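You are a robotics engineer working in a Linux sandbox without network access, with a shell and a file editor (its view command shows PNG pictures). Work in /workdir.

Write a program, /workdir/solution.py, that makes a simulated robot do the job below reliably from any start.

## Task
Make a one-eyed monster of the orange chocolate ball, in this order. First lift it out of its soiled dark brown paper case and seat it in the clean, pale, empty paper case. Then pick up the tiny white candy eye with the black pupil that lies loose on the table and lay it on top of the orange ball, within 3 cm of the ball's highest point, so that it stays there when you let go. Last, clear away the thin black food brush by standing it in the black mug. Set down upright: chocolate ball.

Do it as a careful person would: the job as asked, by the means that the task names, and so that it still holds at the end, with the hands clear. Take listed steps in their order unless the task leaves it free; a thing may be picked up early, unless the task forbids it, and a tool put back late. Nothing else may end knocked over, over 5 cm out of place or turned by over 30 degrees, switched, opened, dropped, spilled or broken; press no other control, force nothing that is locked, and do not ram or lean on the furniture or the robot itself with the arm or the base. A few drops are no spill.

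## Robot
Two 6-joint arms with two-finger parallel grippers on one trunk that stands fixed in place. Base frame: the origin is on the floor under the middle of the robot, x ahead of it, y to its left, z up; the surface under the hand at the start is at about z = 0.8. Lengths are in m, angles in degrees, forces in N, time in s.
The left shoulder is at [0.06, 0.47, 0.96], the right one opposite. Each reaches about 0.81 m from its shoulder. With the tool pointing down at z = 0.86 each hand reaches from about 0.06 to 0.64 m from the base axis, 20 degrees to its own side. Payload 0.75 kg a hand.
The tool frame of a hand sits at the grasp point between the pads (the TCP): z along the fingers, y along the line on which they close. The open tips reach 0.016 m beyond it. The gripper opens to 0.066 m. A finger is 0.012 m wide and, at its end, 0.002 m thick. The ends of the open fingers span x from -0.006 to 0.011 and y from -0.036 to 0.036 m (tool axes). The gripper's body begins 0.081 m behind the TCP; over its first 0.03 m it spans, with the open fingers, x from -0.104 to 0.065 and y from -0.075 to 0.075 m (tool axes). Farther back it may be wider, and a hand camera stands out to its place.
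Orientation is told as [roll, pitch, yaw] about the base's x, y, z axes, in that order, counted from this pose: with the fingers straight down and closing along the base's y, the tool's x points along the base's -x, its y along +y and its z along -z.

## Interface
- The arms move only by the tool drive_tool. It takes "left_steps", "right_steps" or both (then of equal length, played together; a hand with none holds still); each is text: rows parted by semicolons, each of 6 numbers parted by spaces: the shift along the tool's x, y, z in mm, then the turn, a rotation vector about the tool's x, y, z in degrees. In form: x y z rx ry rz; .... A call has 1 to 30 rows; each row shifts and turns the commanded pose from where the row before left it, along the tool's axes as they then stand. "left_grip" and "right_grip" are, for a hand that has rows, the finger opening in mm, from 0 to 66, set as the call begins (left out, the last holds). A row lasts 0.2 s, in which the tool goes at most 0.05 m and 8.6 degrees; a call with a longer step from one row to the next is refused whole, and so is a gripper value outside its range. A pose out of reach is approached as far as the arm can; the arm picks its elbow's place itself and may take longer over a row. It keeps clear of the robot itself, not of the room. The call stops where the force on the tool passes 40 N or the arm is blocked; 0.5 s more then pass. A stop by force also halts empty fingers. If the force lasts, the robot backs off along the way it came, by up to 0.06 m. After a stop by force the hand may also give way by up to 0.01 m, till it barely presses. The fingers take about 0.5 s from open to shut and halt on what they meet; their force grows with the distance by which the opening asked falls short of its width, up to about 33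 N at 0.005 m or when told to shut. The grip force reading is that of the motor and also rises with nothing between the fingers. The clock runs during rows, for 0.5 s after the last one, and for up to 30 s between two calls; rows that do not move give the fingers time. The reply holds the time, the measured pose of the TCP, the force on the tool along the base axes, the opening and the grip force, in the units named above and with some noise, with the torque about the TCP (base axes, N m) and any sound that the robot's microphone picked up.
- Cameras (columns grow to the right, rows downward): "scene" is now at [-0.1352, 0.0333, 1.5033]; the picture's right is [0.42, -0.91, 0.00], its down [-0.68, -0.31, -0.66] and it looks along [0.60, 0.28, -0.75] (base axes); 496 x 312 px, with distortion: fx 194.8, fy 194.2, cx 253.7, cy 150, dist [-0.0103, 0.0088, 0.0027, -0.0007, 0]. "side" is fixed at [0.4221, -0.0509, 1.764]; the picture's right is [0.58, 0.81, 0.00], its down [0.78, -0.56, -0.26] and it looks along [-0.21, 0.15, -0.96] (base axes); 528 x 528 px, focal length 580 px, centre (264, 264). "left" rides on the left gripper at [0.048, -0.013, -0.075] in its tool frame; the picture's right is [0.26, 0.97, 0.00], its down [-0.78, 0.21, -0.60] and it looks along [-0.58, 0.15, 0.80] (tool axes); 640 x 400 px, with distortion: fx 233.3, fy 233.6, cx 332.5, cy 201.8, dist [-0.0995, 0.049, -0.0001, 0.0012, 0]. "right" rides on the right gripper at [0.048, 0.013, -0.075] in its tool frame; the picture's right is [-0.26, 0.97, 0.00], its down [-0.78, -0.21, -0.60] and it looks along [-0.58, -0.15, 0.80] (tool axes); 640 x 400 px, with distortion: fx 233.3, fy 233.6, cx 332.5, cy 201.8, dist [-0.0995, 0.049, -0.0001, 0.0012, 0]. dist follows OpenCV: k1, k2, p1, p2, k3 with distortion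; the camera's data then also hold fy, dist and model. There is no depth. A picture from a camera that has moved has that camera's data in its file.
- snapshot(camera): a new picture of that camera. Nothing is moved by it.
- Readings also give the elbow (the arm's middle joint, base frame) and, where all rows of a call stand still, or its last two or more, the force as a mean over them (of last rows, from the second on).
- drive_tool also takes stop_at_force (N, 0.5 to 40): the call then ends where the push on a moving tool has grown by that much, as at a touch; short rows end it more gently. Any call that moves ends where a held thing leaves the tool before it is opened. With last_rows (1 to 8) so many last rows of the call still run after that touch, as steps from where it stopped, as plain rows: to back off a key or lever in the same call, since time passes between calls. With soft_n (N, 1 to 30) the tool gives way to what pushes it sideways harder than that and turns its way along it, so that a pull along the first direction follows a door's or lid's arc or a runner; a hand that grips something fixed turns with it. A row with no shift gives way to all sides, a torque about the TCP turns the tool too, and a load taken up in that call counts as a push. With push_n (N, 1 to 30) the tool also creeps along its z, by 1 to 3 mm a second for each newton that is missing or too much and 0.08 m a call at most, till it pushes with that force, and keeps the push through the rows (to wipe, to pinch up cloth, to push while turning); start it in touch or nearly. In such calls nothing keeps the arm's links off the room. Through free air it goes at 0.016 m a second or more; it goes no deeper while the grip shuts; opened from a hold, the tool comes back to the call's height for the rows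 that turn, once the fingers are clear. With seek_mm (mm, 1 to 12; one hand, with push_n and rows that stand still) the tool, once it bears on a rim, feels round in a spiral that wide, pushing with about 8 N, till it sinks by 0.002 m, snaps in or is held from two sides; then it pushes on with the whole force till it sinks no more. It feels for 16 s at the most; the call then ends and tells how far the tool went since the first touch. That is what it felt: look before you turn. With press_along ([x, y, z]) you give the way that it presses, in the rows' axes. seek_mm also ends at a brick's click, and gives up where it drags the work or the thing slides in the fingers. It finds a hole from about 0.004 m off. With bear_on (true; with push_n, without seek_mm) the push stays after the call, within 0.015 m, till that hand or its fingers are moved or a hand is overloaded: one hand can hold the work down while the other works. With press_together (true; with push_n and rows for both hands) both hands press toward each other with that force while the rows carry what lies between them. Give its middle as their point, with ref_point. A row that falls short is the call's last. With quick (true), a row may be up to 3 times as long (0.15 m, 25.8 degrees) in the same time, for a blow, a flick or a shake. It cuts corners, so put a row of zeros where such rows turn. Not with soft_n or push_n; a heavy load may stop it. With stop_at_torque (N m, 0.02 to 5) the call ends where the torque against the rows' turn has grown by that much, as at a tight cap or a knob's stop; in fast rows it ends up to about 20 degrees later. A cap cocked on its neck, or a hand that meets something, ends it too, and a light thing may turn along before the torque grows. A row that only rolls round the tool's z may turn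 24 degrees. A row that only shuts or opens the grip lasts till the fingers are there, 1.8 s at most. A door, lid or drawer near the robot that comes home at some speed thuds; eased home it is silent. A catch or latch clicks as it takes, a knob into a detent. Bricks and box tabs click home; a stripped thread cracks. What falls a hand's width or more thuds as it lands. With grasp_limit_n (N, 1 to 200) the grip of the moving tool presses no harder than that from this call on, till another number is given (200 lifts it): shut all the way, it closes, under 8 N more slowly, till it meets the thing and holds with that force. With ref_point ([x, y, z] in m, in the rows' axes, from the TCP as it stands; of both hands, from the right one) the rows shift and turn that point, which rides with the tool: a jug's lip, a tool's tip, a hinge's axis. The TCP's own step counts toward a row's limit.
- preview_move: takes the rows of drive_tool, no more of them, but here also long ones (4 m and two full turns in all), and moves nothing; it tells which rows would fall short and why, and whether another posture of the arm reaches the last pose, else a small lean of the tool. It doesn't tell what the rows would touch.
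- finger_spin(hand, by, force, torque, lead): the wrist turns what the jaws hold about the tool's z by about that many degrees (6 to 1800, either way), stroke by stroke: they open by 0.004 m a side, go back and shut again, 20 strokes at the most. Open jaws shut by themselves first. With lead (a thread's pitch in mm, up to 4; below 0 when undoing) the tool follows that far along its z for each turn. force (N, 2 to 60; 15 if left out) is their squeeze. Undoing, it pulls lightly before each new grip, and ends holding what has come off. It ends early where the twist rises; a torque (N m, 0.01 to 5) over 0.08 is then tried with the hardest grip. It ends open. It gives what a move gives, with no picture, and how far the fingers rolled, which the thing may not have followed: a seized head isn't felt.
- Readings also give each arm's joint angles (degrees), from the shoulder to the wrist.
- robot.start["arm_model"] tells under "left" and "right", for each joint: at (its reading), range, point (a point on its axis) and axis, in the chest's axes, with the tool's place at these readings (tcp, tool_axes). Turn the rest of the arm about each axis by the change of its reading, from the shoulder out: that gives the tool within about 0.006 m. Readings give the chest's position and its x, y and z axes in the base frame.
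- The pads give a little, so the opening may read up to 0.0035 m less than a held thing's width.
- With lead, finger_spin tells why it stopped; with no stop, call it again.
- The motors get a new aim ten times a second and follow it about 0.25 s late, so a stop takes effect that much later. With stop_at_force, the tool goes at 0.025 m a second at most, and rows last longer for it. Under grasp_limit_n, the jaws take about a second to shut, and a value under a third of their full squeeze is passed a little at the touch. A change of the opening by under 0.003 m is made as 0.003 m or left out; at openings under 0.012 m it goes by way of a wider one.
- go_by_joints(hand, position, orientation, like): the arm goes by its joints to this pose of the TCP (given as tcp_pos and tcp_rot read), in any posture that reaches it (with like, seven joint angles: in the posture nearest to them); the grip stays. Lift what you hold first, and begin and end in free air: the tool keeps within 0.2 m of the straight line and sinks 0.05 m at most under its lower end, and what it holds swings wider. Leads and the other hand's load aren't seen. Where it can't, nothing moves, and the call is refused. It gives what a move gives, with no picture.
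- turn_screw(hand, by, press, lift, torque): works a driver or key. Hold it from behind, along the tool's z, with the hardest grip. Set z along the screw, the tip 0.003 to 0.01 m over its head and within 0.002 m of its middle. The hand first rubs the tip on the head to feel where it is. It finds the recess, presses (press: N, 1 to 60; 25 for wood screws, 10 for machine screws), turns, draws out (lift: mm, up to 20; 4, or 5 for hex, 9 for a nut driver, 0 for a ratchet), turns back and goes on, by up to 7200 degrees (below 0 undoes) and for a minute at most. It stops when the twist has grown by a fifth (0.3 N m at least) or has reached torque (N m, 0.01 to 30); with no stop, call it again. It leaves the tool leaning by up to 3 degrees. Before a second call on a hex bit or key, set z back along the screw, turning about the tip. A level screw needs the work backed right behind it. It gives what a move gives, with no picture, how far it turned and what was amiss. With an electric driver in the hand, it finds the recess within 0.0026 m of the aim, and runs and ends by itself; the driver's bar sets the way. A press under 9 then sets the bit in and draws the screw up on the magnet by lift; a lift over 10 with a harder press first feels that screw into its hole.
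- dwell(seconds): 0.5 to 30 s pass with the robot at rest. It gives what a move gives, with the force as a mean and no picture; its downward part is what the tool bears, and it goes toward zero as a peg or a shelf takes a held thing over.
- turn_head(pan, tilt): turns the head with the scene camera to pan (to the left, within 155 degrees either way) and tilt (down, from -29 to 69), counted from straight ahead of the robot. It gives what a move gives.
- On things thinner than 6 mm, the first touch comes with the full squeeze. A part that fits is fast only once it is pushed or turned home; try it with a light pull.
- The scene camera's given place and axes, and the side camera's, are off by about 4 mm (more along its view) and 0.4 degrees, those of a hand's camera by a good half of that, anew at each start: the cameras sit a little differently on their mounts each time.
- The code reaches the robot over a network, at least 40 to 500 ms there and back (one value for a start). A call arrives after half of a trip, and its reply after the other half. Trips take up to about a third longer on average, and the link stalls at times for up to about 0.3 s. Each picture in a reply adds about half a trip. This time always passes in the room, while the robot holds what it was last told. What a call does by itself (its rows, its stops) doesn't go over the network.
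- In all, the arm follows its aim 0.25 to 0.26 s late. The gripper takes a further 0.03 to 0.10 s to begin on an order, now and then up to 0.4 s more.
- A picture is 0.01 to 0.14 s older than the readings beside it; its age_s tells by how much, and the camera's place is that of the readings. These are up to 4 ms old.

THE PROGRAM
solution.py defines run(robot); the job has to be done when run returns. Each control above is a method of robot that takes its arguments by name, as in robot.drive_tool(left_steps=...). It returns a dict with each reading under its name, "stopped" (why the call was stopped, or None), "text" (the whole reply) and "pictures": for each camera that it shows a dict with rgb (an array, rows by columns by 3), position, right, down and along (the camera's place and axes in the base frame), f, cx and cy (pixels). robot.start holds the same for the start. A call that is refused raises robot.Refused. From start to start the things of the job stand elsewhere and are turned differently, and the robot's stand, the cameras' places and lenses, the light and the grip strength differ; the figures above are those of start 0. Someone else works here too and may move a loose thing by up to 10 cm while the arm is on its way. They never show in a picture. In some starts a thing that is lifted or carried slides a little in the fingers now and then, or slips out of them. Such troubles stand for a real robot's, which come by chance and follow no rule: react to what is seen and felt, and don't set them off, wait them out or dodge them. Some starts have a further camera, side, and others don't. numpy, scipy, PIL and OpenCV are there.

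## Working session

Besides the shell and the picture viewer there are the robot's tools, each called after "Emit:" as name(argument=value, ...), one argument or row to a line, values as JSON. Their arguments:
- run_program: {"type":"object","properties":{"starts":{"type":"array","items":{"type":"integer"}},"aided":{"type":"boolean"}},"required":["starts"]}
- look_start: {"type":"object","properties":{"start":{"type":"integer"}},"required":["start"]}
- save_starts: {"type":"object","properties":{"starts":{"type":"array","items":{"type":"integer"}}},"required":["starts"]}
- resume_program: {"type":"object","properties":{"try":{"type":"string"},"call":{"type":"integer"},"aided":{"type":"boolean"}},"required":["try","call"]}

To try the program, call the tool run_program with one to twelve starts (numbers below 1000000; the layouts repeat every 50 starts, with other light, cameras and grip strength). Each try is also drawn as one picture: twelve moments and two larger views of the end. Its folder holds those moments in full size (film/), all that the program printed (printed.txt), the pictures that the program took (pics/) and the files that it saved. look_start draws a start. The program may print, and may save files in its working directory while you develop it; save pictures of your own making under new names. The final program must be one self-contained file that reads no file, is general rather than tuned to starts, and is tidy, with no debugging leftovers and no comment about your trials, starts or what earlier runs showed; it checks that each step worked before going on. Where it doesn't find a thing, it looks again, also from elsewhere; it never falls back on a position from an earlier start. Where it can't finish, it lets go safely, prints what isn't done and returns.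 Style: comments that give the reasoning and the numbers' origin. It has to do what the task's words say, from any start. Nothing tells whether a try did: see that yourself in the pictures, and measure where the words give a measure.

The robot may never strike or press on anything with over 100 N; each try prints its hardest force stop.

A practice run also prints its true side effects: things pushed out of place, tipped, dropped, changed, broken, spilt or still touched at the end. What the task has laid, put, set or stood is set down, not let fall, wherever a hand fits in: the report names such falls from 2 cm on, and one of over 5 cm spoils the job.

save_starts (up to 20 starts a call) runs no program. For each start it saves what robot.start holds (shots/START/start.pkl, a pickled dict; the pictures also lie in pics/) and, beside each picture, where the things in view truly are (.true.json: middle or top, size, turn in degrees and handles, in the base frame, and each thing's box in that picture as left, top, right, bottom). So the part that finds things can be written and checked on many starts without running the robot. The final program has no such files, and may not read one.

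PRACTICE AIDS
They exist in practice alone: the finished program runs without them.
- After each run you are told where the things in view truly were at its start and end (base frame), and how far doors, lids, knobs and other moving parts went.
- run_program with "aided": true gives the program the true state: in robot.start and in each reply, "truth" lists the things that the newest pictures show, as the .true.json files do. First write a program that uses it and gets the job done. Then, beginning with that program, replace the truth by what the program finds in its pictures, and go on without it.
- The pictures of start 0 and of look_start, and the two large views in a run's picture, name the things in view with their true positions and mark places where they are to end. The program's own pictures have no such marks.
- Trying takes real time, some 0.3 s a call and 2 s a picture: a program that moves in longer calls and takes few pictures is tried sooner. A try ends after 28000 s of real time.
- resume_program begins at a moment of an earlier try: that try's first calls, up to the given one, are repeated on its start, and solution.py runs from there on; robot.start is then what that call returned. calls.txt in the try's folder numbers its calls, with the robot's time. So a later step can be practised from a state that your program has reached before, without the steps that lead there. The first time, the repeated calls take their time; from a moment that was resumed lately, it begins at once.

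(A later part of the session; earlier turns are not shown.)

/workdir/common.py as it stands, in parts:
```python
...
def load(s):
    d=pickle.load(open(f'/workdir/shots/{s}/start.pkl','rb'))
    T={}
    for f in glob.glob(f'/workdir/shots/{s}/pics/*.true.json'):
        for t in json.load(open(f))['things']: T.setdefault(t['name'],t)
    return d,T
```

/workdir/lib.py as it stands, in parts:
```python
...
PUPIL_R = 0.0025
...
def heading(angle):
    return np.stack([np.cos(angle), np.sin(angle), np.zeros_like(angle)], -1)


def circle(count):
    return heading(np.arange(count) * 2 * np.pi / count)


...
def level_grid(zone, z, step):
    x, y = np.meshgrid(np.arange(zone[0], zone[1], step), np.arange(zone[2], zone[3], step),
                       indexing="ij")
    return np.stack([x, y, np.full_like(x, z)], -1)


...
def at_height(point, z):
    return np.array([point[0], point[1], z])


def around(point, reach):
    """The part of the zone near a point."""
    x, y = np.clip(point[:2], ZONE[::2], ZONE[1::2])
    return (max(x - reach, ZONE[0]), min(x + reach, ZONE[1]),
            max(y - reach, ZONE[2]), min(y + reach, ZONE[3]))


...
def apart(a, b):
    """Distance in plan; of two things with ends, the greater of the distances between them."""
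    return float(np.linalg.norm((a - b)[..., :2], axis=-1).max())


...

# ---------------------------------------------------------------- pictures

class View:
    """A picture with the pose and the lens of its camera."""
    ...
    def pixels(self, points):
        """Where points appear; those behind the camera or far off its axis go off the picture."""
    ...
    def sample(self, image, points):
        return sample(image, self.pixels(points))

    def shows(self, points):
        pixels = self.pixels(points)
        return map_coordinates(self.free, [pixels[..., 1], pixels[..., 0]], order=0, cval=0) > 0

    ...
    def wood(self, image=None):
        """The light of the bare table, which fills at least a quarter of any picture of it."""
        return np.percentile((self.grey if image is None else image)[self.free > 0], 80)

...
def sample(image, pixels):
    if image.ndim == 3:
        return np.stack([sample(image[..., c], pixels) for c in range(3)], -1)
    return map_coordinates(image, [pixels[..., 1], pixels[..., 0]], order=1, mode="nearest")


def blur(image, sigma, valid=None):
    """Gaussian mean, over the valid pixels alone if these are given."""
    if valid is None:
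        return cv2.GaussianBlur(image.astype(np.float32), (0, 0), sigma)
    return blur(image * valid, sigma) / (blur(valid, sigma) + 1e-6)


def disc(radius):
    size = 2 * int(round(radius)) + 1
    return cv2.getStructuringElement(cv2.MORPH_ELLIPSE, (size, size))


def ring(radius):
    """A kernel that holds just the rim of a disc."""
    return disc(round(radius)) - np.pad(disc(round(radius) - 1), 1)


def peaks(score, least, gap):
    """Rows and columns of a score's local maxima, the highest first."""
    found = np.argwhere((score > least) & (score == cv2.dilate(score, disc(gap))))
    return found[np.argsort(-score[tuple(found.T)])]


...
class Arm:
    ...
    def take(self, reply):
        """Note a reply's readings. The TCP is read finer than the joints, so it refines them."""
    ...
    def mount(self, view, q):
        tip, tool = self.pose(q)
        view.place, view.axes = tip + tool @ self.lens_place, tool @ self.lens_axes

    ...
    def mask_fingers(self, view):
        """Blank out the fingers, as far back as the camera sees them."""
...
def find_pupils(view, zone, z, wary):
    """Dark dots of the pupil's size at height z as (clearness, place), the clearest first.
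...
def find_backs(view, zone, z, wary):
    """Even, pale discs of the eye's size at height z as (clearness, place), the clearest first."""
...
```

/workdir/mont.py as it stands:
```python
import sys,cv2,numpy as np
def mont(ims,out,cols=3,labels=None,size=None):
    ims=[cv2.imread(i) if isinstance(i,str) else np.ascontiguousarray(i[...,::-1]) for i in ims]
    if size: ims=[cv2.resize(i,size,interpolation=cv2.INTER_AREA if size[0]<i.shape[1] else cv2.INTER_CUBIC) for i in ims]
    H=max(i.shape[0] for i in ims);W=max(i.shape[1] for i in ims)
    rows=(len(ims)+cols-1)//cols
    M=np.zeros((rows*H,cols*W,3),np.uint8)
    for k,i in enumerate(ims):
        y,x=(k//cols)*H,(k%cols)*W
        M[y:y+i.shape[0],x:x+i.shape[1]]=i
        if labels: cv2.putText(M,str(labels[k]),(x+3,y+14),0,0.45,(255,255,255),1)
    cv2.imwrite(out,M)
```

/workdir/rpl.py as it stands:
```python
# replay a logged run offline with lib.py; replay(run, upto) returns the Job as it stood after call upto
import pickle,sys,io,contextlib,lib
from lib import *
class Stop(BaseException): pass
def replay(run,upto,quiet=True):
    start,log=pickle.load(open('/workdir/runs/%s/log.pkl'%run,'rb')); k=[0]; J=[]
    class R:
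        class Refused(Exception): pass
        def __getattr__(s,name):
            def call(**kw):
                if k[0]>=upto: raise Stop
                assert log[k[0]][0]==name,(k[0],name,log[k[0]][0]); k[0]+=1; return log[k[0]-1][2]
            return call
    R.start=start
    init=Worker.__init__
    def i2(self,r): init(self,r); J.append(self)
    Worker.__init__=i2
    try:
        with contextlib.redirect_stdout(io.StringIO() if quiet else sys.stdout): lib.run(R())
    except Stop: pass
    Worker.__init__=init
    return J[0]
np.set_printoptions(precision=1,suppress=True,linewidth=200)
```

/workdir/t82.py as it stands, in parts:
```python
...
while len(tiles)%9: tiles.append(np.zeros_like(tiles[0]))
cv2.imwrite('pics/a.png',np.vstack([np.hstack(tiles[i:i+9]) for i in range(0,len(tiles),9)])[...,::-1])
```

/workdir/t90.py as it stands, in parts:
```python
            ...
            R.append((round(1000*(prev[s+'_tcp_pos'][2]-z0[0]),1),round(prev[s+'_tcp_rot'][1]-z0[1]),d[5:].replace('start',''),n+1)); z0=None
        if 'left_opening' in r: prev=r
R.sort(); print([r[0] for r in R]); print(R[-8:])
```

```bash
cd /workdir && for s in 154 156 157 161 162; do echo "== $s"; awk '/TEST spot/{f=1} f' runs/056_start$s/out.txt | grep -E 'plan eye|eye miss|grip eye|Trouble|search eye|touch|sight eye' | cut -c1-150 | head -22; done
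```

```text
== 154
112 # touch [0.25 0.57 0.26] 1.1651589719574567
113 # touch [0.82 0.06 0.3 ] 3.1651589719574567
117 Trouble: TEST drop
141 # search eye [np.float32(0.3505189), array([554.97,  50.45, 804.  ])]
141 # plan eye left 34.99999999999998 -0.7837663525173378 35 0
148 # sight eye [array([-0.92,  0.52, -0.  ])]
157 # touch [ 0.65 -0.3   2.74] 0.0
158 # touch [ 1.86 -0.79  2.92] 2.0
159 # touch [ 1.78 -1.01  2.82] 3.905494996395583
161 # eye miss [ 4.14 -1.3  -2.9 ] 802.3499813642746 [[0.43], [0.42], [0.45]]
165 # touch [0.52 0.45 1.96] 0.0
166 # touch [1.17 0.66 1.03] 1.0752666238909008
167 # touch [1.06 0.67 0.05] 2.093816153319824
169 # eye miss [-0.2  -1.41  0.14] 802.3621140833997 [[0.44], [0.43], [0.42], [0.45]]
170 # grip eye 0.0 9.3
172 Trouble: the eye isn't where it was
177 # search eye [np.float32(0.15757622), array([558.16,  47.56, 804.  ])]
179 # plan eye left 39.99999999999999 -1.129921183233407 40 0
186 # sight eye [array([ 0.02, -1.2 , -0.  ])]
194 # touch [-0.82 -1.11  2.7 ] 1.9515492968836794
195 # touch [ 0.18 -1.31  2.54] 3.7896122056364465
197 # eye miss [ 4.1   0.49 -3.44] 802.5312184697764 [[0.59], [0.52], [0.4]]
== 156
 85 # touch [-0.16 -0.48  0.95] 0.0
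 86 # touch [ 0.57 -0.88  0.72] 1.76763520323364
 87 # touch [ 1.14 -1.2   0.66] 3.7007841556867502
 91 Trouble: TEST drop
104 # search eye [np.float32(0.33899698), array([597.37,  25.55, 804.  ])]
105 Trouble: neither hand can take the eye to its place
108 # plan eye left 39.99999999999999 -2.0941524437075367 40 0
115 # sight eye [array([2.75, 1.1 , 0.  ])]
121 # touch [-0.17  0.9   3.86] 1.9099946163728658
122 # touch [0.38 0.05 3.92] 3.909994616372866
123 # touch [ 0.58 -0.14  3.83] 5.824868132842659
125 # eye miss [ 4.75 -2.12 -3.99] 803.8368967686256 [[0.38], [0.49], [0.27]]
131 # touch [ 0.67 -1.31  2.5 ] 1.237831476480376
132 # touch [ 0.57 -1.21  0.78] 0.0
133 # touch [ 1.02 -2.07  0.84] 2.0
135 # eye miss [ 2.79  2.52 -2.34] 804.3661477148993 [[0.34], [0.37], [0.5], [0.27]]
140 # touch [ 0.32 -0.66  3.81] 0.0
141 # touch [ 0.34 -0.99  2.51] 0.699638988501115
142 # touch [ 0.2  -0.97  0.39] 0.0
143 # touch [ 0.71 -1.17 -0.29] 1.324381747745738
144 # touch [ 0.93 -1.37 -0.37] 3.236905718748236
146 # eye miss [ 0.05  1.55 -0.04] 803.9034773444375 [[0.39], [0.34], [0.38], [0.5], [0.28]]
== 157
 87 # touch [-0.56  0.79 -0.32] 0.0
 88 # touch [-0.08  0.78 -1.09] 1.2302074604371143
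 89 # touch [ 0.38  0.7  -1.17] 3.151865163217412
 93 Trouble: TEST drop
105 # search eye [np.float32(0.2814986), array([615.4,  77.8, 804. ])]
115 # search eye [np.float32(0.30799943), array([581.45, 139.63, 804.  ])]
115 # plan eye left 35.0 -0.3921051085600239 35 0
122 # sight eye [array([-0.61, -0.27,  0.  ]), array([ 7.86,  4.9 , -0.  ])]
128 # touch [-0.25 -0.39  2.17] 0.0
129 # touch [ 0.57 -1.53  2.4 ] 2.0
130 # touch [ 0.98 -1.87  2.41] 4.0
132 # eye miss [ 3.05  1.88 -2.14] 802.313352007732 [[], [0.17], [0.25]]
136 # touch [ 1.33 -1.62  2.08] 0.0
137 # touch [ 1.61 -1.74  0.57] 0.0
138 # touch [ 1.82 -2.18 -0.11] 1.3152950018809877
139 # touch [ 2.85 -2.57 -0.07] 3.3152950018809877
141 # eye miss [ 2.38  2.54 -1.67] 802.2486733155822 [[0.16], [], [0.18], [0.25]]
145 # touch [0.17 0.26 3.23] 0.0
146 # touch [0.06 0.24 2.12] 0.8879279704686587
147 # touch [0.54 0.21 0.52] 0.0
148 # touch [ 1.08 -0.49  0.24] 1.7194751272099333
149 # touch [ 1.4  -0.51 -0.15] 3.3311733573388977
== 161
 86 # touch [ 2.56 -2.3   4.86] 0.0
 87 # touch [ 2.93 -2.32  3.56] 0.7001433394555594
 88 # touch [ 2.61 -2.15  1.04] 0.0
 89 # touch [ 2.31 -2.15 -0.67] 0.0
 90 # touch [ 2.53 -2.17 -0.67] 2.0
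 94 Trouble: TEST drop
102 # search eye [np.float32(0.31333563), array([602.7 , 190.41, 804.  ])]
102 # plan eye left 50.0 -1.8926480484820207 50 0
109 # sight eye [array([-3.21, -1.67,  0.  ])]
119 # touch [-0.34  0.27  2.12] 2.0
120 # touch [-0.12  0.35  2.13] 4.0
122 # eye miss [ 3.54 -1.16 -4.22] 802.0481325922723 [[0.28], [0.41], [0.22]]
126 # touch [-1.78 -0.24 -0.2 ] 0.0
127 # touch [-1.25 -0.41 -0.27] 1.929540457348942
129 # eye miss [-0.22 -0.95  0.26] 801.7732837654032 [[0.34], [0.27], [0.41], [0.22]]
130 # grip eye 0.0 26.0
132 Trouble: the eye isn't where it was
137 # search eye [np.float32(0.21988325), array([610.63, 184.09, 804.  ])]
139 # plan eye left 50.0 -2.217959652608654 50 0
146 # sight eye [array([-3.19, -1.82,  0.  ])]
152 # touch [0.13 0.45 2.01] 1.4258744883171008
153 # touch [0.45 0.51 1.95] 3.3634988702925215
== 162
 83 # touch [-0.05 -0.06 -0.38] 0.0
 84 # touch [ 0.04 -0.15 -0.37] 2.0
 88 Trouble: TEST drop
```

```bash
cd /workdir && awk '$1>=64 && $1<=84' runs/056_start154/out.txt | cut -c1-170; python - <<'E'
import pickle,numpy as np
for d,a,b in (('056_start154',73,82),('053_start13',122,130)):
    start,log=pickle.load(open('runs/%s/log.pkl'%d,'rb'))
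    for n in range(a,b+1):
        name,kw,r=log[n-1]
        if name=='snapshot': continue
        s='left' if 'left_steps' in kw else 'right'
        T={t['name']:t for t in r.get('truth',[])}
        print(n,{k:v for k,v in kw.items() if 'steps' not in k},r[s+'_tcp_pos'],r[s+'_contact_force'],r[s+'_opening'],r[s+'_finger_force'],r[s+'_joint angles'],T.get('candy eye',{}).get('centre'))
E
```

```text
 64 # sight mug [array([-1.,  3.,  0.])]
 64 # mug contrast 0.839847273559579
 66 # sight ball [array([ 0.22, -0.36, -0.14]), array([ 0.22, -0.36, -0.14]), array([ 0.22, -0.36, -0.14])]
 68 # sight eye [array([ 0.99, -7.57,  0.  ])]
 69 # sight mug []
 69 # mug contrast 0.88881835058518
 74 # touch [-0.15  0.38  2.07] 0.0
 75 # touch [-0.2   0.17  0.87] 0.7919198057830794
 76 # touch [-0.2   0.17  0.87] 2.7919198057830794
 78 # eye miss [ 0.16 -0.04 -0.03] 800.8666799354241 [[0.42], [0.44], [0.56]]
 79 Trouble: the left arm was stopped: stopped in row 1 (left hand): the force on the tool passed its limit at 40 N (the readings are from after the stop); the commanded 
 81 Trouble: the left arm was stopped: stopped in row 3 (left hand): the held thing left the tool; the commanded pose is now the measured one
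73 {} [0.322, -0.0174, 0.8211] [2.2, -3.5, 5.8] 0.0236 0.0 [62.6, 41.6, 0.0, 73.6, -3.1, 53.8, -3.0] [0.323, -0.011, 0.802]
74 {} [0.3221, -0.0174, 0.819] [2.0, -3.0, 4.6] 0.0236 0.1 [62.6, 41.8, 0.0, 73.7, -3.1, 53.6, -3.0] [0.323, -0.011, 0.802]
75 {} [0.322, -0.0176, 0.8178] [2.0, -4.1, 8.5] 0.0236 0.0 [62.6, 41.9, 0.0, 73.8, -3.1, 53.3, -3.0] [0.323, -0.011, 0.802]
76 {} [0.322, -0.0176, 0.8178] [1.1, -1.7, 10.4] 0.0234 0.0 [62.6, 41.9, 0.0, 73.8, -3.1, 53.3, -3.0] [0.323, -0.011, 0.802]
77 {} [0.322, -0.0176, 0.8178] [0.9, 0.4, 9.7] 0.0236 0.0 [62.6, 41.9, 0.0, 73.8, -3.1, 53.3, -3.0] [0.323, -0.011, 0.802]
79 {'left_grip': 0, 'grasp_limit_n': 8} [0.3227, -0.0174, 0.8193] [-1.1, 1.3, 1.6] 0.008 9.2 [62.4, 41.7, 0.0, 73.8, -2.6, 53.3, -3.0] [0.327, -0.015, 0.802]
80 {'hand': 'right', 'position': [0.3120052734870385, -0.36158754101572815, 1.0663191154116265], 'orientation': [-5.499157161045315, -3.985036656303781, -2.0135112723524893], 'like': [28.176524420624, -16.65511148846327, 0.0, 106.6698186829344, -6.73556204743746, 89.3672013685406, 30.36994979459768]} [0.3103, -0.3635, 1.0648] [-4.5, -4.6, -1.4] 0.066 0.1 [27.9, -16.9, 0.0, 107.2, -6.6, 89.4, 30.3] [0.327, -0.015, 0.802]
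81 {} [0.3247, -0.0211, 0.8419] [0.2, -1.4, 0.1] 0.0 12.4 [62.5, 39.6, 0.0, 73.3, -2.8, 54.3, -3.0] [0.327, -0.016, 0.802]
82 {'hand': 'right', 'position': [0.3120052734870385, -0.36158754101572815, 1.0663191154116265], 'orientation': [-5.499157161045315, -3.985036656303781, -2.0135112723524893], 'like': [28.176524420624, -16.65511148846327, 0.0, 106.6698186829344, -6.73556204743746, 89.3672013685406, 30.36994979459768]} [0.3105, -0.3634, 1.0646] [-4.2, -4.3, -0.9] 0.066 0.0 [27.9, -16.8, 0.0, 107.1, -6.6, 89.4, 30.3] [0.327, -0.016, 0.802]
122 {} [0.4442, -0.011, 0.8203] [18.0, 19.7, -4.5] 0.0241 0.0 [50.3, 46.2, 0.0, 66.3, -1.1, 48.9, 0.5] [0.443, -0.006, 0.802]
123 {} [0.4438, -0.0111, 0.8187] [0.9, -1.3, 3.9] 0.0241 0.0 [50.4, 46.2, 0.0, 66.6, -1.1, 48.5, 0.5] [0.443, -0.006, 0.802]
124 {} [0.4437, -0.0116, 0.8164] [1.5, 0.3, 7.5] 0.0241 0.1 [50.4, 46.4, 0.0, 66.7, -1.1, 48.5, 0.5] [0.443, -0.006, 0.802]
125 {} [0.4437, -0.0115, 0.8164] [0.9, 0.1, 10.2] 0.024 0.0 [50.4, 46.4, 0.0, 66.7, -1.2, 48.4, 0.5] [0.443, -0.006, 0.802]
126 {} [0.4437, -0.0115, 0.8163] [0.9, 0.0, 9.8] 0.024 0.1 [50.4, 46.4, 0.0, 66.7, -1.2, 48.4, 0.5] [0.443, -0.006, 0.802]
128 {'right_grip': 0, 'grasp_limit_n': 8} [0.4418, -0.0087, 0.8185] [2.8, 2.3, -2.2] 0.0082 0.4 [50.6, 46.2, 0.0, 66.7, -1.0, 48.2, 0.6] [0.443, -0.002, 0.802]
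129 {} [0.4429, -0.0073, 0.8773] [-2.1, -2.4, -8.9] 0.0083 0.1 [50.7, 41.4, 0.0, 64.2, -1.0, 54.4, 0.6] [0.443, -0.002, 0.802]
130 {} [0.2979, -0.3544, 1.0688] [11.3, 7.1, 4.6] 0.0083 0.1 [26.3, -18.0, 0.0, 107.1, -0.5, 90.7, 26.5] [0.443, -0.002, 0.802]
```

```bash
cd /workdir && cat > /tmp/lace.py <<'E'
import sys; sys.path.insert(0,'/workdir')
from rpl import *
import lib
from mont import mont
np.set_printoptions(precision=2,suppress=True,linewidth=200)
ims=[];lab=[]
for run in sys.argv[1:]:
    start,log=pickle.load(open('runs/%s/log.pkl'%run,'rb'))
    J=replay(run,36)
    rows=[]
    for n,(name,kw,r) in enumerate(log):
        if name=='snapshot' and kw['camera']!='scene':
            T={t['name']:t for t in r.get('truth',[])}
            arm=[a for a in J.arms if a.side==kw['camera']][0]
            if 'candy eye' not in T or T['candy eye']['centre'][0]<0.53: continue
            arm.take(last); v=View(r['pictures'][arm.side]); v.arm,v.q,v.opening=arm,arm.q.copy(),arm.opening
            arm.mount(v,v.q); arm.mask_fingers(v)
            P=at_height(np.array(T['candy eye']['centre']),0.804)
            far=np.linalg.norm(P-v.place)
            if not v.shows(P[None])[0] or far>0.3: continue
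            z=around(P,0.02)
            a=[s for s,p in find_pupils(v,z,0.804,True) if apart(p,P)<0.014]; b=[s for s,p in find_backs(v,z,0.804,True) if apart(p,P)<0.014]
            rows.append('%d:%.2f/%.2f/%.2f'%(n+1,far,(a+[0])[0],(b+[0])[0]))
            if len(rows)<7:
                x,y=v.pixels(P).astype(int); ims.append(np.pad(r['pictures'][arm.side]['rgb'],((40,40),(40,40),(0,0)))[y:y+80,x:x+80]); lab.append(run[-3:]+' '+rows[-1])
            tilt=T['candy eye']['tilt']
        elif isinstance(r,dict) and 'left_opening' in r: last=r
    print(run,'tilt',tilt,*rows[:16])
mont(ims,'pics/a.png',6,labels=lab,size=(200,200))
E
timeout 560 python /tmp/lace.py 056_start162 056_start157 056_start154 056_start161
```

```text
056_start162 tilt 0 96:0.22/0.00/0.00 98:0.20/0.00/0.00 102:0.22/0.33/0.00 104:0.18/0.00/0.00 106:0.23/0.00/0.00 108:0.21/0.00/0.00 110:0.27/0.00/0.00 112:0.20/0.00/0.00 114:0.19/0.24/0.00 118:0.24/0.00/0.00 122:0.26/0.00/0.00 194:0.21/0.00/0.00 196:0.25/0.00/0.00 198:0.18/0.00/0.00 200:0.18/0.00/0.00 203:0.28/0.00/0.00
056_start157 tilt 0 101:0.23/0.00/0.00 103:0.24/0.00/0.00 105:0.21/0.00/0.00 109:0.17/0.46/0.00 111:0.28/0.00/0.00 113:0.25/0.00/0.00 115:0.26/0.31/0.00 120:0.29/0.00/0.00 122:0.23/0.00/0.00 125:0.11/0.00/0.00 132:0.10/0.00/0.00 141:0.10/0.00/0.00 151:0.10/0.00/0.00 160:0.22/0.22/0.00 162:0.18/0.16/0.00 169:0.23/0.15/0.00
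056_start154 tilt 0 125:0.27/0.00/0.00 130:0.26/0.00/0.00 133:0.24/0.00/0.00 135:0.25/0.00/0.00 138:0.24/0.00/0.00 141:0.22/0.35/0.00 143:0.27/0.00/0.00 146:0.22/0.00/0.00 148:0.23/0.30/0.00 151:0.10/0.23/0.00 161:0.10/0.19/0.00 169:0.10/0.20/0.00 177:0.22/0.16/0.00 179:0.18/0.23/0.00 181:0.29/0.00/0.00 184:0.23/0.00/0.00
056_start161 tilt 0 102:0.23/0.31/0.00 109:0.27/0.00/0.00 113:0.11/0.20/0.00 122:0.11/0.00/0.00 129:0.11/0.00/0.00 137:0.22/0.22/0.00 139:0.18/0.55/0.00 146:0.27/0.21/0.00 149:0.11/0.33/0.00 155:0.11/0.00/0.00 163:0.11/0.00/0.00 171:0.11/0.00/0.00 179:0.22/0.17/0.00 181:0.18/0.30/0.00 192:0.27/0.28/0.00 195:0.11/0.26/0.00
```

View /workdir/pics/a.png

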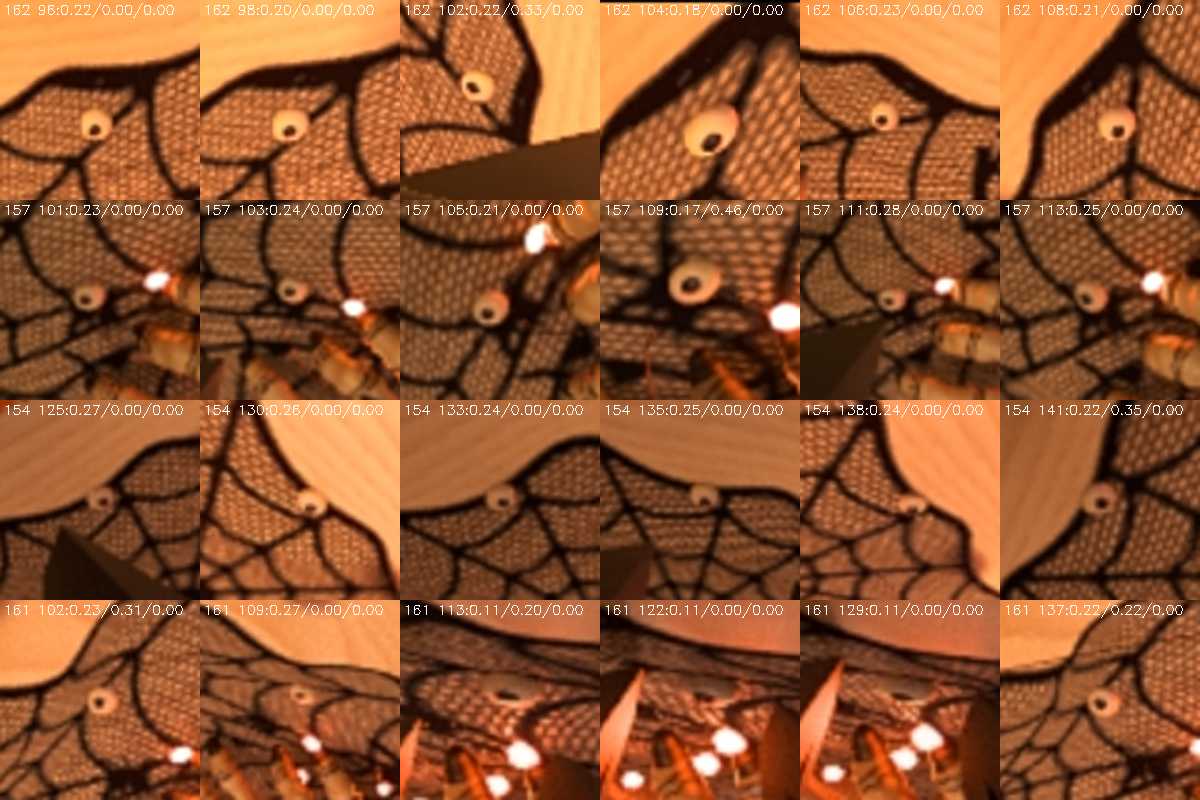

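```bash
cd /workdir && cat > /tmp/mkviews.py <<'E'
import sys; sys.path.insert(0,'/workdir')
from rpl import *
out=[]
for run in sys.argv[1:]:
    start,log=pickle.load(open('runs/%s/log.pkl'%run,'rb'))
    J=replay(run,36); P=None; k=0; seen=0
    for n,(name,kw,r) in enumerate(log):
        if isinstance(r,dict):
            T={t['name']:t for t in r.get('truth',[])}
            if 'candy eye' in T: P=np.array(T['candy eye']['centre'])
        if name=='snapshot' and kw['camera']!='scene' and n>36:
            arm=[a for a in J.arms if a.side==kw['camera']][0]
            arm.take(last); v=View(r['pictures'][arm.side]); v.arm,v.q,v.opening=arm,arm.q.copy(),arm.opening
            arm.mount(v,v.q); arm.mask_fingers(v)
            if P is not None and P[0]>0.53 and P[2]<0.81 and v.place[0]>0.3 and k<28:
                k+=1
                out.append((run[-3:],n+1,P.copy(),r['pictures'][arm.side],v.place,v.axes,np.packbits(v.free)))
        elif isinstance(r,dict) and 'left_opening' in r: last=r
    del log
pickle.dump(out,open('/tmp/laceviews.pkl','wb')); print(len(out))
E
timeout 560 python /tmp/mkviews.py 056_start162 056_start157 056_start154 056_start161 056_start156 056_start173
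cat > /tmp/lace2.py <<'E'
import sys,pickle; sys.path.insert(0,'/workdir')
from lib import *
from mont import mont
np.set_printoptions(precision=2,suppress=True,linewidth=200)
T=[];F=[];ims=[];n_vis=0
for run,n,P,pic,place,axes,free in pickle.load(open('/tmp/laceviews.pkl','rb')):
    v=View(pic); v.place,v.axes=place,axes; v.free=np.unpackbits(free).reshape(400,640)
    z=0.804; P=at_height(P,z)
    grid = level_grid((0.46,0.62,-0.3,0.45), z, PUPIL_R / 5)
    plan, valid = v.plan(v.grey, grid)
    plan, kernel = blur(plan, 1.2) * valid, ring(8)
    mean = cv2.filter2D(plan, -1, kernel / kernel.sum()) + 1
    cl=(mean-plan)/mean
    cl *= cv2.erode(valid.astype(np.uint8),disc(8)) * (np.linalg.norm(grid - v.place, axis=-1) < v.f * PUPIL_R / 1.4)
    cl *= mean > 0.22 * v.wood()
    pk=peaks(cl,0.2,10); p=grid[tuple(pk.T)]
    if not len(p): continue
    rim=v.sample(v.grey,p[:,None]+0.0039*circle(16)); g=v.sample(v.grey,p[:,None]+0.009*circle(32)); c=plan[tuple(pk.T)]
    r35=np.percentile(rim,35,axis=1)
    far=np.linalg.norm(p-v.place,axis=1)
    rows=np.c_[np.full(len(p),int(run)),np.full(len(p),n),far,1-c/r35,r35/np.percentile(g,35,axis=1),r35/np.percentile(g,50,axis=1),r35/np.percentile(g,70,axis=1),r35/v.wood(),1000*p[:,:2]]
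    d=np.linalg.norm(p-P,axis=1)
    sc=np.minimum(rows[:,3],2*(rows[:,5]-1))
    if v.shows(P[None]+0.006*circle(8)).all() and np.linalg.norm(P-v.place)<0.3:
        n_vis+=1
        if (d<0.014).any(): T.append(rows[np.argmax(np.where(d<0.014,sc,-9))])
    for i in np.nonzero((d>0.02)&(sc>0.05))[0]:
        F.append(rows[i]); x,y=v.pixels(p[i]).astype(int); ims.append(np.pad(pic['rgb'],((30,30),(30,30),(0,0)))[y:y+60,x:x+60])
T=np.array(T);F=np.array(F)
print(n_vis,len(T),len(F)); print(T[::3]); o=np.argsort(-np.minimum(F[:,3],2*(F[:,5]-1)))[:24]; print(F[o])
mont([ims[i] for i in o],'pics/a.png',8,size=(150,150),labels=range(24))
E
timeout 500 python /tmp/lace2.py
```

```text
167
107 101 1211
[[ 162.     96.      0.23    0.63    1.6     1.55    1.44    1.04  581.    157.5 ]
 [ 162.    104.      0.18    0.62    1.3     1.22    1.12    0.77  581.5   157.5 ]
 [ 162.    110.      0.27    0.44    1.38    1.33    1.24    0.87  581.    157.  ]
 [ 162.    122.      0.26    0.6     1.47    1.4     1.34    0.87  581.    158.  ]
 [ 157.    105.      0.22    0.58    3.33    2.46    1.64    0.91  581.5   139.5 ]
 [ 157.    113.      0.25    0.48    3.97    1.96    1.35    0.93  581.5   139.5 ]
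 [ 157.    122.      0.23    0.53    3.83    2.93    2.01    1.07  580.5   139.5 ]
 [ 157.    162.      0.18    0.67    4.12    2.13    1.62    1.07  582.5   137.5 ]
 [ 157.    193.      0.22    0.5     1.52    1.34    1.25    0.82  588.5   126.  ]
 [ 157.    199.      0.21    0.58    2.53    1.72    1.55    1.16  588.5   126.5 ]
 [ 154.    130.      0.26    0.39    1.71    1.43    1.09    0.73  555.     55.  ]
 [ 154.    138.      0.24    0.52    0.93    0.82    0.78    0.47  564.5    51.5 ]
 [ 154.    146.      0.22    0.6     1.96    1.51    1.29    0.73  555.5    51.  ]
 [ 154.    161.      0.1     0.7     1.57    1.33    1.1     0.87  556.     49.5 ]
 [ 154.    179.      0.18    0.67    1.97    1.53    1.19    0.88  558.5    47.  ]
 [ 154.    191.      0.1     0.78    2.13    1.52    1.24    0.94  558.5    46.  ]
 [ 154.    211.      0.22    0.61    1.6     1.48    1.24    0.92  564.     39.5 ]
 [ 154.    229.      0.1     0.74    1.88    1.54    1.25    0.87  565.     37.  ]
 [ 161.    109.      0.27    0.31    1.6     1.46    1.38    1.08  599.5   189.  ]
 [ 161.    129.      0.11    0.57    1.33    1.2     1.13    0.95  600.5   189.5 ]
 [ 161.    146.      0.27    0.38    1.54    1.48    1.33    1.05  607.5   182.5 ]
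 [ 161.    163.      0.11    0.56    1.62    1.44    1.18    0.9   608.    183.5 ]
 [ 161.    181.      0.18    0.71    1.81    1.71    1.62    1.06  612.    182.5 ]
 [ 161.    212.      0.11    0.54    1.64    1.4     1.09    0.8   609.5   182.5 ]
 [ 161.    231.      0.11    0.66    1.92    1.6     1.35    0.84  611.5   182.  ]
 [ 156.     99.      0.24    0.29    1.31    1.28    1.24    0.89  599.5    26.5 ]
 [ 156.    113.      0.26    0.17    1.37    1.22    1.12    0.82  601.5    26.5 ]
 [ 156.    125.      0.1     0.6     1.66    1.29    0.94    0.84  602.5    26.  ]
 [ 156.    158.      0.18    0.59    2.15    1.87    1.49    1.08  613.5    24.  ]
 [ 156.    174.      0.1     0.63    1.62    1.1     0.95    0.91  615.5    25.  ]
 [ 156.    202.      0.22    0.43    1.99    1.92    1.52    1.    618.     23.5 ]
 [ 156.    208.      0.25    0.26    1.62    1.29    1.19    0.77  617.     24.  ]
 [ 156.    218.      0.21    0.48    1.96    1.56    1.38    1.1   618.     23.  ]
 [ 173.    164.      0.11    0.74    1.32    1.19    0.99    0.72  616.   -150.  ]]
[[161.   179.     0.2    0.74   1.66   1.41   0.95   0.57 578.   248.5 ]
 [162.   116.     0.18   0.73   1.99   1.4    0.93   0.47 575.5  205.5 ]
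 [154.   133.     0.25   0.72   2.77   1.59   0.82   0.42 562.   213.  ]
 [162.   112.     0.18   0.71   2.16   1.37   0.92   0.56 573.   207.  ]
 [161.   220.     0.21   0.74   2.29   1.35   0.43   0.48 571.5  253.  ]
 [173.   150.     0.22   0.7    1.8    1.49   0.73   0.42 619.5  -30.5 ]
 [157.   172.     0.1    0.69   1.72   1.56   0.83   0.64 569.    86.  ]
 [162.    96.     0.23   0.68   2.01   1.39   0.88   0.55 573.   205.5 ]
 [157.   178.     0.07   0.68   2.31   1.42   1.07   0.63 547.5  140.5 ]
 [157.   107.     0.16   0.67   2.76   2.3    1.51   0.58 584.    80.  ]
 [157.   169.     0.21   0.67   1.83   1.44   0.79   0.57 519.5  200.  ]
 [154.   138.     0.21   0.66   2.38   1.7    1.13   0.57 612.   -74.5 ]
 [154.   211.     0.2    0.66   2.23   1.92   0.81   0.52 565.   174.  ]
 [157.   101.     0.2    0.66   2.5    1.35   0.82   0.6  517.   174.5 ]
 [154.   179.     0.21   0.65   3.12   2.05   0.9    0.51 614.5  194.  ]
 [157.   109.     0.17   0.64   2.8    2.44   1.55   0.56 600.    48.5 ]
 [161.   220.     0.24   0.64   2.43   1.44   0.83   0.57 613.    79.  ]
 [162.   108.     0.21   0.64   3.24   2.53   0.9    0.45 611.5  207.  ]
 [157.   109.     0.17   0.64   2.67   2.11   1.79   0.6  593.5   42.  ]
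 [157.   125.     0.14   0.64   2.68   2.09   1.71   0.78 591.    46.  ]
 [157.   125.     0.12   0.64   2.99   1.98   1.39   0.71 580.5   81.  ]
 [157.   141.     0.1    0.64   1.85   1.63   1.25   0.62 564.5   71.5 ]
 [157.   122.     0.19   0.64   2.23   1.45   0.81   0.58 515.5  173.5 ]
 [157.   125.     0.11   0.64   2.91   1.82   0.87   0.6  564.5  187.  ]]
```

View /workdir/pics/a.png

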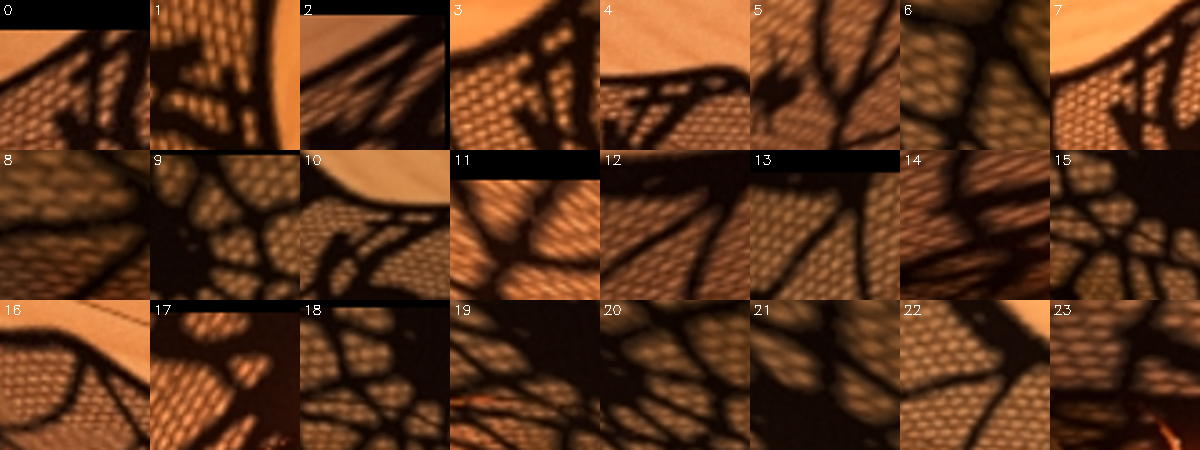

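```bash
cd /workdir && cat > /tmp/lace3.py <<'E'
import sys,pickle; sys.path.insert(0,'/workdir')
from lib import *
from mont import mont
np.set_printoptions(precision=2,suppress=True,linewidth=200)
def score(view,zone,z):
    grid = level_grid(zone, z, PUPIL_R / 5)
    plan, valid = view.plan(view.grey, grid)
    plan, kernel = blur(plan, 1.2) * valid, ring(8)
    mean = cv2.filter2D(plan, -1, kernel / kernel.sum()) + 1
    cl=(mean-plan)/mean
    cl *= cv2.erode(valid.astype(np.uint8),disc(8)) * (np.linalg.norm(grid - view.place, axis=-1) < view.f * PUPIL_R / 1.4)
    cl *= mean > 0.22 * view.wood()
    pk=peaks(cl,0.15,10); p=grid[tuple(pk.T)]; c=plan[tuple(pk.T)]
    facing=np.arctan2(*(view.place-p).T[1::-1])[:,None]
    soft=blur(view.grey,0.6)
    arc=view.sample(soft,p[:,None]+0.0039*heading(facing+np.radians(np.arange(-105,106,15))))
    g=view.sample(soft,p[:,None]+0.009*circle(32))
    return p,np.c_[(arc.min(1)-c)/arc.mean(1),arc.min(1)/np.percentile(g,50,axis=1),arc.min(1)/np.percentile(g,75,axis=1),arc.mean(1)/np.percentile(g,75,axis=1),arc.min(1)/arc.mean(1)]
R=[];n_vis=0;k=0;ims=[]
for run,n,P,pic,place,axes,free in pickle.load(open('/tmp/laceviews.pkl','rb')):
    v=View(pic); v.place,v.axes=place,axes; v.free=np.unpackbits(free).reshape(400,640)
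    z=0.804; P=at_height(P,z); k+=1
    p,f=score(v,(0.3,0.62,-0.3,0.45),z)
    d=np.linalg.norm(p-P,axis=1)
    vis=v.shows(P[None]+0.006*circle(8)).all() and np.linalg.norm(P-v.place)<0.3; n_vis+=vis
    for i in np.nonzero((f[:,0]>0.1)&(f[:,1]>0.8))[0]:
        R.append(np.r_[int(run),n,k,vis,1000*d[i],np.linalg.norm(p[i]-v.place),f[i],1000*p[i,:2]]); x,y=v.pixels(p[i]).astype(int); ims.append(np.pad(pic['rgb'],((30,30),(30,30),(0,0)))[y:y+60,x:x+60])
R=np.array(R); pickle.dump((R,ims,n_vis),open('/tmp/R.pkl','wb'))
E
timeout 500 python /tmp/lace3.py; cat > /tmp/lace4.py <<'E'
import pickle,numpy as np,sys; sys.path.insert(0,'/workdir')
from mont import mont
np.set_printoptions(precision=2,suppress=True,linewidth=200)
R,ims,n_vis=pickle.load(open('/tmp/R.pkl','rb')); a,b,c,d,e=R[:,6:11].T
for name,s in (('a*(b>1.1)',a*(b>1.1)),('a*(c>1)',a*(c>1)),('a*(b>1.1)*(d>1.1)',a*(b>1.1)*(d>1.1)),('ae',(a-(1-e))*(b>1.1)),('min(a,b-1)',np.minimum(a,b-1)),('min(a,2(c-1))',np.minimum(a,2*(c-0.95)))):
    print(name,n_vis,[(t,len(set(R[(s>t)&(R[:,4]<14)&(R[:,3]>0),2])),int(((s>t)&(R[:,4]>20)).sum())) for t in (0.14,0.2,0.3,0.4)])
s=(a-(1-e))*(b>1.1)*(R[:,4]>20); o=np.argsort(-s)[:16]; print(R[o][:,[0,1,5,6,7,8,9,10,11,12]])
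mont([ims[i] for i in o],'/workdir/pics/a.png',8,size=(150,150),labels=range(16))
E
python /tmp/lace4.py
```

```text
a*(b>1.1) 107 [(0.14, 70, 8), (0.2, 66, 5), (0.3, 55, 3), (0.4, 38, 1)]
a*(c>1) 107 [(0.14, 64, 2), (0.2, 60, 2), (0.3, 49, 1), (0.4, 32, 0)]
a*(b>1.1)*(d>1.1) 107 [(0.14, 68, 5), (0.2, 64, 3), (0.3, 53, 1), (0.4, 36, 0)]
ae 107 [(0.14, 48, 2), (0.2, 40, 0), (0.3, 28, 0), (0.4, 7, 0)]
min(a,b-1) 107 [(0.14, 68, 4), (0.2, 56, 3), (0.3, 37, 1), (0.4, 14, 1)]
min(a,2(c-1)) 107 [(0.14, 58, 1), (0.2, 52, 0), (0.3, 38, 0), (0.4, 20, 0)]
[[ 161.    227.      0.3     0.37    1.11    0.79    0.96    0.82  615.    248.  ]
 [ 162.    120.      0.28    0.31    1.22    1.01    1.17    0.86  532.5   244.5 ]
 [ 154.    151.      0.17    0.4     1.49    0.72    0.98    0.73  425.5    24.  ]
 [ 161.    231.      0.13    0.17    1.13    0.89    0.94    0.94  615.    213.5 ]
 [ 154.    133.      0.24    0.13    1.31    1.03    1.07    0.96  577.5    85.  ]
 [ 161.    102.      0.3     0.11    1.2     1.03    1.09    0.95  619.5   391.  ]
 [ 157.    113.      0.31    0.11    1.12    0.99    1.04    0.95  550.     20.  ]
 [ 154.    211.      0.23    0.11    1.2     1.01    1.07    0.95  581.5    54.  ]
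 [ 154.    125.      0.28    0.11    1.12    0.99    1.05    0.95  578.     83.  ]
 [ 173.    158.      0.22    0.13    1.32    1.04    1.13    0.92  586.5  -133.5 ]
 [ 162.    173.      0.27    0.14    1.23    0.9     0.99    0.91  596.5  -220.5 ]
 [ 162.    147.      0.23    0.13    1.3     0.98    1.08    0.91  588.5  -193.  ]
 [ 161.    137.      0.21    0.11    1.11    0.87    0.93    0.93  592.    216.5 ]
 [ 162.     98.      0.22    0.1     1.16    0.97    1.04    0.94  584.5    65.5 ]
 [ 161.    149.      0.13    0.13    1.1     0.98    1.08    0.9   611.5   213.5 ]
 [ 154.    143.      0.21    0.24    1.23    1.04    1.3     0.79  438.5    61.  ]]
```

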